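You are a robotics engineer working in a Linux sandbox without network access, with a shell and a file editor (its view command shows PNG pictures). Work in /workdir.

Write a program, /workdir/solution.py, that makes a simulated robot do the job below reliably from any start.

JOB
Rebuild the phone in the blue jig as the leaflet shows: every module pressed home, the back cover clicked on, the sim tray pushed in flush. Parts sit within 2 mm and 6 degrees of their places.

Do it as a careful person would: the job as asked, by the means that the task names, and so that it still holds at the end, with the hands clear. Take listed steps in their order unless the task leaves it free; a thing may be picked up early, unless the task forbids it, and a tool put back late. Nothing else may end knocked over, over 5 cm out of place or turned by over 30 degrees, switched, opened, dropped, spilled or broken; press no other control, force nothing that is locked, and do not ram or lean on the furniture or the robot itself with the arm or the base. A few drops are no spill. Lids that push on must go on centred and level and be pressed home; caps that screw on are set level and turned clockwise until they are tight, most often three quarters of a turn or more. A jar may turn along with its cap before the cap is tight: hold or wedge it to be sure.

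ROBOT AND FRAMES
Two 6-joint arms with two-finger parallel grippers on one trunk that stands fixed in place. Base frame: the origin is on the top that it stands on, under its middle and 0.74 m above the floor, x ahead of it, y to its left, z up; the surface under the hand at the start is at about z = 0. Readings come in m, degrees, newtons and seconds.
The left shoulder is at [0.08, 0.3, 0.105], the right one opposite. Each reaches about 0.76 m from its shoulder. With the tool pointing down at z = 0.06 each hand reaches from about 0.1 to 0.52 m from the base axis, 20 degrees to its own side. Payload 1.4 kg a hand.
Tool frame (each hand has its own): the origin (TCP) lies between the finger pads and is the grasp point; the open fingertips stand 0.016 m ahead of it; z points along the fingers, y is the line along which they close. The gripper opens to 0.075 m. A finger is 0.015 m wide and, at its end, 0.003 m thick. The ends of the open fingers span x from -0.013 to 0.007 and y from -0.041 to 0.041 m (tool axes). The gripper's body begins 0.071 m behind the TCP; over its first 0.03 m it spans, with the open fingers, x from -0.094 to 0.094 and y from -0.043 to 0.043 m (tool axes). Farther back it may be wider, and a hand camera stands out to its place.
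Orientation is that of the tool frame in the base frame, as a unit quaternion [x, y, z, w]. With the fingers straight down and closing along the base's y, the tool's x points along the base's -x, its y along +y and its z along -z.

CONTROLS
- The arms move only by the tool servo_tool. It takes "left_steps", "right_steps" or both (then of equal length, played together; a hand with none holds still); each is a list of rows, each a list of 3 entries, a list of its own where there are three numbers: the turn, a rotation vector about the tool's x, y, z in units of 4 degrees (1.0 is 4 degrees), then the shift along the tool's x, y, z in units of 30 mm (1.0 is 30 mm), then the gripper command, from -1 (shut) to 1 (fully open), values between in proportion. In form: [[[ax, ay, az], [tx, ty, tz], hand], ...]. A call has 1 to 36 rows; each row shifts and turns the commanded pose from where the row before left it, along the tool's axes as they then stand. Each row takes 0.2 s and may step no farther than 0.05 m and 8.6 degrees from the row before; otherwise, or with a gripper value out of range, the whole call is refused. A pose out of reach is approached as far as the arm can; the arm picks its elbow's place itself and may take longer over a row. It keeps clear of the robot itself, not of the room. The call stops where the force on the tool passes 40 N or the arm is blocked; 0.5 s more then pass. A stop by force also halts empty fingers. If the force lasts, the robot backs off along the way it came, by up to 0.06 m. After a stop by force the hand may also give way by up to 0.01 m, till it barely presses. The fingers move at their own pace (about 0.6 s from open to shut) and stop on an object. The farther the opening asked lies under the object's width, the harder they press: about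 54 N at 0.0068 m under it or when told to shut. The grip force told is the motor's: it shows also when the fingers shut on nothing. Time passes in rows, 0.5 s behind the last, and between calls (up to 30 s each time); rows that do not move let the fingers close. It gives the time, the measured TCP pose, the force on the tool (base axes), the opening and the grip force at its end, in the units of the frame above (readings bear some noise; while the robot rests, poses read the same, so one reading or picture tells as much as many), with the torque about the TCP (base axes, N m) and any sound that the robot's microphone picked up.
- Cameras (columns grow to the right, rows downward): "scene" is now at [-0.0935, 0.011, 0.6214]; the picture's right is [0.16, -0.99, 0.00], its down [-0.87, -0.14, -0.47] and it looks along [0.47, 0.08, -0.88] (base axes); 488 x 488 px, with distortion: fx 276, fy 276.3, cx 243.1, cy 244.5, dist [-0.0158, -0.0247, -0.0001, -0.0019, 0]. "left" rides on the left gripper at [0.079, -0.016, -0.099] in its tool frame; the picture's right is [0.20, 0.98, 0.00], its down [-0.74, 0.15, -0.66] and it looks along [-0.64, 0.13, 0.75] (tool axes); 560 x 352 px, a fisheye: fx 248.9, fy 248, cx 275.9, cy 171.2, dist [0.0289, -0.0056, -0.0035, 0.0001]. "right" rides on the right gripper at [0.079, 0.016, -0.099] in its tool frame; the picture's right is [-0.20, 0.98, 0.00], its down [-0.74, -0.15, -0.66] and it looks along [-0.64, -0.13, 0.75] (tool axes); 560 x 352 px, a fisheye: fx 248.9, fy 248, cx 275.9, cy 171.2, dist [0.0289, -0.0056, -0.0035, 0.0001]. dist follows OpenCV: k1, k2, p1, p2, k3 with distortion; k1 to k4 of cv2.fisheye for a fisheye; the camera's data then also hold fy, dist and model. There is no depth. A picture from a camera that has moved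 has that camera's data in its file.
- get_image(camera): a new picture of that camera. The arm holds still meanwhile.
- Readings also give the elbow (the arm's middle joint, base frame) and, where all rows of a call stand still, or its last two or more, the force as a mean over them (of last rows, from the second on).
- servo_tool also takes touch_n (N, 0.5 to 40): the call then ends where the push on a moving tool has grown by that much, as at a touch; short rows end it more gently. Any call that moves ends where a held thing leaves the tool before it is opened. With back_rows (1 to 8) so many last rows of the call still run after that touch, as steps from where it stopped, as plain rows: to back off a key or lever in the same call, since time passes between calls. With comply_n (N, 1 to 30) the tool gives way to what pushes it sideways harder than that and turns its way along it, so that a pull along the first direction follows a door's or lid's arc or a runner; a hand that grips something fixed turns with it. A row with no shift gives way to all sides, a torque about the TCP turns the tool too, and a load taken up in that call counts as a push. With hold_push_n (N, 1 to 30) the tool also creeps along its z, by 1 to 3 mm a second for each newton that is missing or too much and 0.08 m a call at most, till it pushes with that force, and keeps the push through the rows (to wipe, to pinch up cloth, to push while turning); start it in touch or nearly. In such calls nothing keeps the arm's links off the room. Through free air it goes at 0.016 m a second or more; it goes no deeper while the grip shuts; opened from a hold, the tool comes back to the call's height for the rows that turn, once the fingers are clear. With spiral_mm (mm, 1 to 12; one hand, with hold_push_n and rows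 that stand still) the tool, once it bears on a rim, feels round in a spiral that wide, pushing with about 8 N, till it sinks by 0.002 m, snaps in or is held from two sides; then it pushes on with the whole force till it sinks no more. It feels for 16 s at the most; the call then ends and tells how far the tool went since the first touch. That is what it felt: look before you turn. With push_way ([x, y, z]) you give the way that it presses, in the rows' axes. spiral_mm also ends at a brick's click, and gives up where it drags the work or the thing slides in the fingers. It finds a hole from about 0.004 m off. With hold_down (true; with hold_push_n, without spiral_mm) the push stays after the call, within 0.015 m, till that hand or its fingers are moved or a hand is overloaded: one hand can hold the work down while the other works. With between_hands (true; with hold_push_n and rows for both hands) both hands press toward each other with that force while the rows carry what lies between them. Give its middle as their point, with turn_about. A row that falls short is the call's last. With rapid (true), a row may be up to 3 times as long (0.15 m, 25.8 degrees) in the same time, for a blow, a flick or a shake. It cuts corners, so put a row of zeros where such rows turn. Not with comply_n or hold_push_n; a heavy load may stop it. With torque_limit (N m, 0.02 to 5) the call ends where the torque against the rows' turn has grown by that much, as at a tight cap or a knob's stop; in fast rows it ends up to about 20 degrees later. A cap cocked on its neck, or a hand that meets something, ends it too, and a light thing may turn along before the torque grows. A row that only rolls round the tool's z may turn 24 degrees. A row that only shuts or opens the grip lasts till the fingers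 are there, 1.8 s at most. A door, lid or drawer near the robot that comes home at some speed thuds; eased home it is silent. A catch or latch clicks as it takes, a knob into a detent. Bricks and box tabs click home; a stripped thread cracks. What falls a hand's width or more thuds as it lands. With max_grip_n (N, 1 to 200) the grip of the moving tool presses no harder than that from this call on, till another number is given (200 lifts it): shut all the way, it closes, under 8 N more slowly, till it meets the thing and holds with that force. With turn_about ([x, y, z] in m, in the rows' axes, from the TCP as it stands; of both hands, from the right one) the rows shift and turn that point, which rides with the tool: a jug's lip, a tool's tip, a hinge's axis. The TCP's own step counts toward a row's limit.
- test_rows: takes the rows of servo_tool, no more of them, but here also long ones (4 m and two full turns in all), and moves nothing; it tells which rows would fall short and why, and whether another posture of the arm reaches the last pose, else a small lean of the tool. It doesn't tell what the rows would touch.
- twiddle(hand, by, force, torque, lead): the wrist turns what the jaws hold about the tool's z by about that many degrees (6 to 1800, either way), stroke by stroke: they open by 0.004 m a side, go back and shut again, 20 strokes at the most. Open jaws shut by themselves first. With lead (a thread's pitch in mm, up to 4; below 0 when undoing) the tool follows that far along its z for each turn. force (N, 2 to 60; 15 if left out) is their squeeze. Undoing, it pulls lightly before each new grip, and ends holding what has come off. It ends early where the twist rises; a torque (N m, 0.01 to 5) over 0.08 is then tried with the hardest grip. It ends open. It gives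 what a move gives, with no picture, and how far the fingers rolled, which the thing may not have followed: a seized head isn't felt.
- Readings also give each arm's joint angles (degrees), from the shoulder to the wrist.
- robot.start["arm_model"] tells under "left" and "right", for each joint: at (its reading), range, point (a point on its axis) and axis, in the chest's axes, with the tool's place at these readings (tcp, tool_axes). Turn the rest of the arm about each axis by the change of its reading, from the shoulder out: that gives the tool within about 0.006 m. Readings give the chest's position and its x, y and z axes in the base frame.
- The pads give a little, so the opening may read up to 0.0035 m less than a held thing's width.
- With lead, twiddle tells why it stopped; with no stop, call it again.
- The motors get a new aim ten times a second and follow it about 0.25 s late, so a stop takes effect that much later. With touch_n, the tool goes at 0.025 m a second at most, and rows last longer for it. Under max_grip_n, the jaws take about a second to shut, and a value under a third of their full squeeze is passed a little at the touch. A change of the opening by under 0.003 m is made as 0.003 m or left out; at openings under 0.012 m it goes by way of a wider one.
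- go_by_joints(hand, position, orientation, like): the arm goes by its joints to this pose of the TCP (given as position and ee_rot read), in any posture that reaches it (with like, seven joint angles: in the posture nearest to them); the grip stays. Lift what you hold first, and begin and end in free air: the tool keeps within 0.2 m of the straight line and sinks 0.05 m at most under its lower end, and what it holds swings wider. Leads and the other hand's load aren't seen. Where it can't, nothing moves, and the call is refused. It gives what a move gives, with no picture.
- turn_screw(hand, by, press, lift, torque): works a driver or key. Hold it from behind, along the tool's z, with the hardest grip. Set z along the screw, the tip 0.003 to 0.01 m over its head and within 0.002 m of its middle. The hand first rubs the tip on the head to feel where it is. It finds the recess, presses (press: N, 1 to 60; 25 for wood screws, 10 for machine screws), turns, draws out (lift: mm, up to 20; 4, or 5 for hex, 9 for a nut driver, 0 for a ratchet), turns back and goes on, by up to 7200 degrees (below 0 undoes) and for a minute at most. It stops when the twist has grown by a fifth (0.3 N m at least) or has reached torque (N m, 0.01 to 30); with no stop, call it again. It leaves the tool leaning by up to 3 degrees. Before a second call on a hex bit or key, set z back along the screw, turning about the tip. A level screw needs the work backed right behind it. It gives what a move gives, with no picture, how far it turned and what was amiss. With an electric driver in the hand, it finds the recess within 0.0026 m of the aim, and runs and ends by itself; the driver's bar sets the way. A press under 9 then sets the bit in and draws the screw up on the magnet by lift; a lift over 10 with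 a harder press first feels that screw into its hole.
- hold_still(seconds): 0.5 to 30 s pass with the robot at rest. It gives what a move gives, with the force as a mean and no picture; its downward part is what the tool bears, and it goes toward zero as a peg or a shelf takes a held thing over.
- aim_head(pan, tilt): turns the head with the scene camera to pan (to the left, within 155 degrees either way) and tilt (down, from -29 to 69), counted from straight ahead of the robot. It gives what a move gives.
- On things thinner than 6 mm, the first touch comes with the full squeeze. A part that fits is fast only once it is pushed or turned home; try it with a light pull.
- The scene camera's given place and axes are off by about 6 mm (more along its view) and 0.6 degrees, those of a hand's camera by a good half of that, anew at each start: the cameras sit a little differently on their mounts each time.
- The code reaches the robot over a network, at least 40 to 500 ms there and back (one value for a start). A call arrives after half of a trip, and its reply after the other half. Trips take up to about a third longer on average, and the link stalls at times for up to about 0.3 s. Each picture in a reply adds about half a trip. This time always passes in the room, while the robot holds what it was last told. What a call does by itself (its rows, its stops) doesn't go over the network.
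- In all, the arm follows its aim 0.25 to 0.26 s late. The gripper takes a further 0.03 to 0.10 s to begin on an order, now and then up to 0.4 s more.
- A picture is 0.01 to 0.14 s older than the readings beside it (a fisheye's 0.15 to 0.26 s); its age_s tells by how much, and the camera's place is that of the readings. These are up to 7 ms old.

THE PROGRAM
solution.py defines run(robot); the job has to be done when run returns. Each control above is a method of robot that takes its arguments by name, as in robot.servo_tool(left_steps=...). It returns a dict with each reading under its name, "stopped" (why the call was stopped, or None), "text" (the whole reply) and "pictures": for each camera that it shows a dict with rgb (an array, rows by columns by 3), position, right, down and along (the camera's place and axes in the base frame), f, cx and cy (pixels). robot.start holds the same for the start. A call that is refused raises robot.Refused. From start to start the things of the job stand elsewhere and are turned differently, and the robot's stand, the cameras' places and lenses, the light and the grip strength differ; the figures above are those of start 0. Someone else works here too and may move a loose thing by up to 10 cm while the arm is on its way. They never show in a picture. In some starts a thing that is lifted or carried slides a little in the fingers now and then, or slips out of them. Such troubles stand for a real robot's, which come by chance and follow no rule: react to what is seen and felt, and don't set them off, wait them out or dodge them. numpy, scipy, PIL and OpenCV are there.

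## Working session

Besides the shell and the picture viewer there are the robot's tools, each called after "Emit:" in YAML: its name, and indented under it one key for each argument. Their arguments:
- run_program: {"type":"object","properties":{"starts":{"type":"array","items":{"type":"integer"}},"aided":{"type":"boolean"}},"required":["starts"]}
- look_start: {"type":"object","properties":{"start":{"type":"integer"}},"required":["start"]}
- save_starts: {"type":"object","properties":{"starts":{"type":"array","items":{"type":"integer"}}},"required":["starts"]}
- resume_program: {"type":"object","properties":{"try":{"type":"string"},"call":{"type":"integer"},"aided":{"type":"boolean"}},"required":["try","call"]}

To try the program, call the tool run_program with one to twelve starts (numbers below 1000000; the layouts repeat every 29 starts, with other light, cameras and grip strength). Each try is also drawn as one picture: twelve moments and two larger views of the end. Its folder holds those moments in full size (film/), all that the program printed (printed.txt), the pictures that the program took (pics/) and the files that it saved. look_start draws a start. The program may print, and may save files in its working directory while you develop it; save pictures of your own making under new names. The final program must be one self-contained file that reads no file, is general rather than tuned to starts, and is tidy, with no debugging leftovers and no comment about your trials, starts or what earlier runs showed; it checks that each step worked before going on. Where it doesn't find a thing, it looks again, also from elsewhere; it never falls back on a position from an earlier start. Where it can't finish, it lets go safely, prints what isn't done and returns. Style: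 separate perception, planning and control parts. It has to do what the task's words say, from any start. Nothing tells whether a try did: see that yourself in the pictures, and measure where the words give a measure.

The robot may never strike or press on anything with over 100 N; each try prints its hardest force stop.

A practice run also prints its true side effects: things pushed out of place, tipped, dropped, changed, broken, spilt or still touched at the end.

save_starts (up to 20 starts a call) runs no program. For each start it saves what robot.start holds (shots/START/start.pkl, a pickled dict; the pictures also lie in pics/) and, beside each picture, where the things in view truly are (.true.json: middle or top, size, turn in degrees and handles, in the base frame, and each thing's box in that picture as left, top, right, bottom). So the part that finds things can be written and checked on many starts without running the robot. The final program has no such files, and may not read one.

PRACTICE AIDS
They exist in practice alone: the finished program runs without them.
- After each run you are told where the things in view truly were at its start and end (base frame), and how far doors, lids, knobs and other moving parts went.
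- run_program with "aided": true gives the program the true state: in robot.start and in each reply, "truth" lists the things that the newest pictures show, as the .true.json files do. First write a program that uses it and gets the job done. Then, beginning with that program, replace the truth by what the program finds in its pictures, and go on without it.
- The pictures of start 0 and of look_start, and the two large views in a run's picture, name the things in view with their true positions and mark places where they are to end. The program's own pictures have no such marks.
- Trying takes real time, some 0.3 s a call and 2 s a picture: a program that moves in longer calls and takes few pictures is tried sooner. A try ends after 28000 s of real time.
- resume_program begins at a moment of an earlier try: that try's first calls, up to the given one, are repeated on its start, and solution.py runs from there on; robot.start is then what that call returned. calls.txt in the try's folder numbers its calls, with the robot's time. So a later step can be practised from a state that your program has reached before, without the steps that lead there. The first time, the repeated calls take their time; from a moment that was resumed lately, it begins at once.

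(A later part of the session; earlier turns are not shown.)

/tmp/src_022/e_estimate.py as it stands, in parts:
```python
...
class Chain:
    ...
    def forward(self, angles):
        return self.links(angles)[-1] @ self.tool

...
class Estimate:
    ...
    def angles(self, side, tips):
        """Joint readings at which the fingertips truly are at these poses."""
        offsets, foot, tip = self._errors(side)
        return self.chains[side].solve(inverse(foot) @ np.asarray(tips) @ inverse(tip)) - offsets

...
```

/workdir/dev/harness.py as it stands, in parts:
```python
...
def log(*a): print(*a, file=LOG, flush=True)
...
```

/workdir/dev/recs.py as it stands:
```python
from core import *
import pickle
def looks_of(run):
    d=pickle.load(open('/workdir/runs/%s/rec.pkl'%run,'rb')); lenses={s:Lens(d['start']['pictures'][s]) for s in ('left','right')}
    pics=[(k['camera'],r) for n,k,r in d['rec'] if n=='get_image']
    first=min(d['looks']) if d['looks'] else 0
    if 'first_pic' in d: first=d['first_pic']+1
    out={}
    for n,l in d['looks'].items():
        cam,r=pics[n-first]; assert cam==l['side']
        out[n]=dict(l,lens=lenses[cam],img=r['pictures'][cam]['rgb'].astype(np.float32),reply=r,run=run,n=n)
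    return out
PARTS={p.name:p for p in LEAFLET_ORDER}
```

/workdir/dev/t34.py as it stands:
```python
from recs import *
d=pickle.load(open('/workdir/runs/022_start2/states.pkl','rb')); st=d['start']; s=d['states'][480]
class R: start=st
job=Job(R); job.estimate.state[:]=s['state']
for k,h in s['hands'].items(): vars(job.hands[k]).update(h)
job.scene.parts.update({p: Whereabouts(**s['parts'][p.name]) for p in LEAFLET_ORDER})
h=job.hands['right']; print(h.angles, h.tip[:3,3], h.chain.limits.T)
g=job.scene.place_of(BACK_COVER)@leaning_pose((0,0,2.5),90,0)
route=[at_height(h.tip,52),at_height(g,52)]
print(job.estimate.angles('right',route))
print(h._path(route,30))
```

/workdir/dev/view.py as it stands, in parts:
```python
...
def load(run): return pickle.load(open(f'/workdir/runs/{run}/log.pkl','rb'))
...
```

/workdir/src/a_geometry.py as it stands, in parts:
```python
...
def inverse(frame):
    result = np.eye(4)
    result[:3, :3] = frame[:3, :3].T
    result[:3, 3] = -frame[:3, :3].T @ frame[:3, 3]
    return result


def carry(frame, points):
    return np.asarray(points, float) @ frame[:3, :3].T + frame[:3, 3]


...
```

View /workdir/pics/a.png

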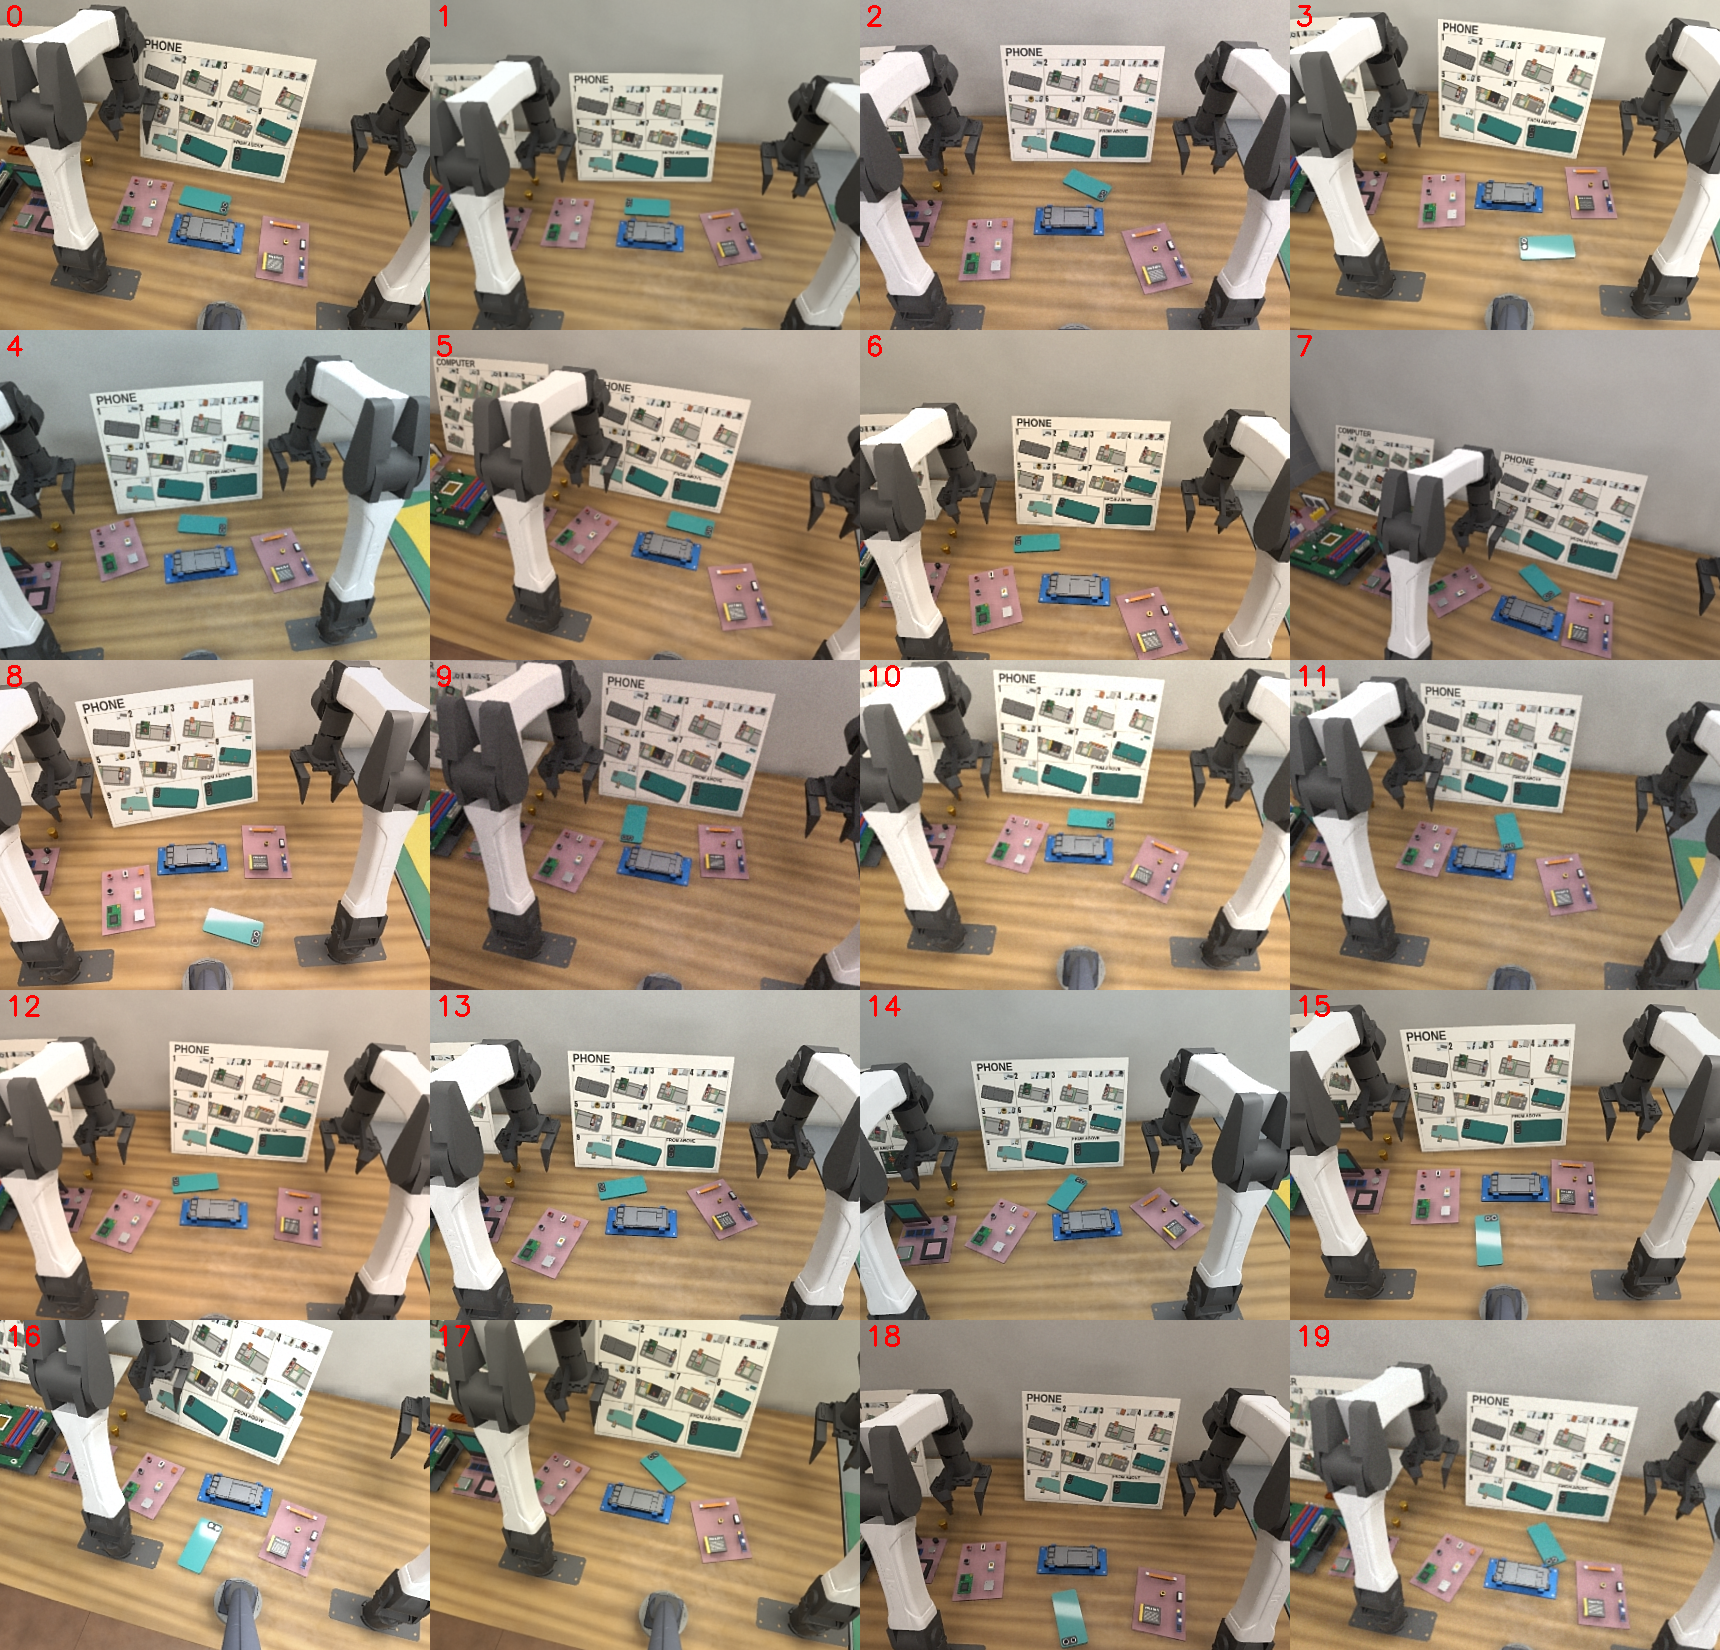

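```bash
cd /workdir; cat >> dev/t34.py <<'EOF'
c=h.chain; T=inverse(c.tool)
print('joint points in tool', carry(T,c.points).round(1), (c.axes@c.tool[:3,:3]).round(2))
ends=job.estimate.angles('right',route); S=c.forward(np.linspace(ends[0],ends[1],9)); print(S[:,:3,3])
EOF
OMP_NUM_THREADS=1 python dev/t34.py | tail -22
```

```text
 [ 29.86  42.49  59.15  78.06  86.86  98.24]
 [ 30.16  41.1   61.39  77.3   87.26 105.45]]
joint points in tool [[ 336.    -3.4   66.3]
 [ 317.2   -3.2   24.8]
 [ 207.    -1.5 -215. ]
 [ -44.     0.3 -240.3]
 [ -83.5    0.3 -166.3]
 [ -44.    -0.  -130.9]] [[ 0.03  0.   -1.  ]
 [ 0.01  1.    0.  ]
 [ 0.01  1.    0.  ]
 [ 0.01  1.    0.  ]
 [ 1.   -0.01 -0.  ]
 [ 0.   -0.    1.  ]]
[[429.75 -29.28  68.87]
 [416.44 -40.52  69.5 ]
 [403.8  -45.21  71.03]
 [394.29 -44.12  72.82]
 [389.85 -38.95  74.27]
 [391.63 -32.04  74.96]
 [399.78 -26.02  74.66]
 [413.45 -23.4   73.44]
 [430.9  -26.14  71.55]]
```

```bash
cd /workdir; python - <<'EOF'
import pickle
d=pickle.load(open('shots/0/start.pkl','rb')); print([k for k in d]); print(d['head pan, tilt'])
d=pickle.load(open('runs/022_start9/rec.pkl','rb'))
print({(n,r.get('heard')) for n,k,r in d['rec']})
print([ (k, [x for x in r if x!='pictures'], r['text'][:300]) for n,k,r in d['rec'] if n=='get_image'][0])
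print({len(r.get('pictures',{})) for n,k,r in d['rec'] if n=='servo_tool'})
EOF
cat > dev/t37.py <<'EOF'
import re,sys,collections,numpy as np
out=collections.defaultdict(list)
for run in sys.argv[1:]:
    step=None
    for l in open('/workdir/runs/%s/log.txt'%run):
        if l.startswith('=='): step=l.split()[2]; part=' '.join(l.split()[3:5])
        m=re.match(r'L\d+ (\w+) m([\d.]+) .*\| m([-\d.]+) e([-\d.]+) px(\d+)',l)
        if m: out[part[:12],step].append([float(x) for x in m.groups()[1:]])
for k,v in sorted(out.items()):
    v=np.array(v); print('%-13s %-10s n%3d anchor min %.2f | match min %.2f med %.2f  ev min %.2f med %.2f'%(*k,len(v),v[:,0].min(),v[:,1].min(),np.median(v[:,1]),v[:,2].min(),np.median(v[:,2])))
EOF
python dev/t37.py 022_start2 022_start5 022_start8 022_start9
```

```text
['stopped', 'text', 'clock', 'left_position', 'left_ee_rot', 'left_force', 'left_torque', 'left_opening', 'left_grip_force', 'left_joint angles', 'left_elbow', 'right_position', 'right_ee_rot', 'right_force', 'right_torque', 'right_opening', 'right_grip_force', 'right_joint angles', 'right_elbow', 'chest position', 'chest axes', 'head pan, tilt', 'pictures', 'arm_model']
[9.4, 61.7]
{('servo_tool', None), ('servo_tool', 'snap'), ('get_image', None), ('servo_tool', 'pop'), ('test_rows', None)}
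({'camera': 'right'}, ['stopped', 'text', 'taken', 'truth'], 'taken')
{0}
back cover    place      n 15 anchor min 0.76 | match min 0.80 med 0.83  ev min 0.52 med 0.60
back cover    press      n  3 anchor min 0.78 | match min 0.81 med 0.83  ev min 0.52 med 0.54
battery righ  pick       n 16 anchor min 0.80 | match min 0.83 med 0.88  ev min 0.56 med 0.62
battery righ  place      n 13 anchor min 0.82 | match min 0.79 med 0.85  ev min 0.47 med 0.59
battery righ  press      n  3 anchor min 0.84 | match min 0.90 med 0.90  ev min 0.56 med 0.61
earpiece lef  pick       n 16 anchor min 0.82 | match min 0.77 med 0.89  ev min 0.62 med 0.70
earpiece lef  place      n 16 anchor min 0.91 | match min 0.87 med 0.91  ev min 0.49 med 0.67
earpiece lef  press      n  4 anchor min 0.91 | match min 0.96 med 0.97  ev min 0.87 med 0.89
large camera  pick       n 19 anchor min 0.82 | match min 0.68 med 0.82  ev min 0.43 med 0.60
large camera  place      n 24 anchor min 0.83 | match min 0.66 med 0.84  ev min 0.25 med 0.33
large camera  press      n  4 anchor min 0.85 | match min 0.90 med 0.94  ev min 0.55 med 0.57
link strip    pick       n 16 anchor min 0.83 | match min 0.82 med 0.86  ev min 0.70 med 0.76
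link strip    place      n 21 anchor min 0.80 | match min 0.87 med 0.90  ev min 0.40 med 0.53
link strip    press      n  4 anchor min 0.80 | match min 0.93 med 0.93  ev min 0.50 med 0.53
loudspeaker   pick       n 16 anchor min 0.70 | match min 0.87 med 0.93  ev min 0.63 med 0.71
loudspeaker   place      n 18 anchor min 0.88 | match min 0.71 med 0.84  ev min 0.37 med 0.51
loudspeaker   press      n  4 anchor min 0.88 | match min 0.87 med 0.89  ev min 0.36 med 0.40
main board    pick       n 17 anchor min 0.86 | match min 0.79 med 0.83  ev min 0.75 med 0.80
main board    place      n 19 anchor min 0.90 | match min 0.63 med 0.73  ev min 0.47 med 0.62
main board    press      n  4 anchor min 0.89 | match min 0.78 med 0.81  ev min 0.31 med 0.34
port board    pick       n 17 anchor min 0.86 | match min 0.71 med 0.79  ev min 0.69 med 0.78
port board    place      n 25 anchor min 0.83 | match min 0.69 med 0.77  ev min 0.42 med 0.56
port board    press      n  4 anchor min 0.84 | match min 0.88 med 0.90  ev min 0.31 med 0.35
radio shield  pick       n 17 anchor min 0.87 | match min 0.78 med 0.85  ev min 0.46 med 0.68
radio shield  place      n 19 anchor min 0.88 | match min 0.63 med 0.79  ev min 0.28 med 0.48
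radio shield  press      n  4 anchor min 0.88 | match min 0.84 med 0.86  ev min 0.64 med 0.67
shield plate  pick       n 16 anchor min 0.88 | match min 0.59 med 0.69  ev min 0.18 med 0.35
shield plate  place      n 18 anchor min 0.89 | match min 0.64 med 0.81  ev min 0.44 med 0.54
shield plate  press      n  4 anchor min 0.89 | match min 0.89 med 0.90  ev min 0.65 med 0.69
sim tray      insert     n 11 anchor min 0.68 | match min 0.66 med 0.90  ev min 0.52 med 0.71
sim tray      pick       n 12 anchor min 0.84 | match min 0.84 med 0.89  ev min 0.34 med 0.57
sim tray      push_flush n  3 anchor min 0.67 | match min 0.70 med 0.73  ev min 0.21 med 0.25
small camera  pick       n 17 anchor min 0.86 | match min 0.66 med 0.74  ev min 0.65 med 0.71
small camera  place      n 19 anchor min 0.63 | match min 0.59 med 0.83  ev min 0.08 med 0.69
small camera  press      n  4 anchor min 0.85 | match min 0.88 med 0.90  ev min 0.72 med 0.73
vibration mo  pick       n 18 anchor min 0.80 | match min 0.73 med 0.82  ev min 0.48 med 0.72
vibration mo  place      n 24 anchor min 0.82 | match min 0.68 med 0.80  ev min 0.42 med 0.62
vibration mo  press      n  4 anchor min 0.87 | match min 0.83 med 0.89  ev min 0.52 med 0.57
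```

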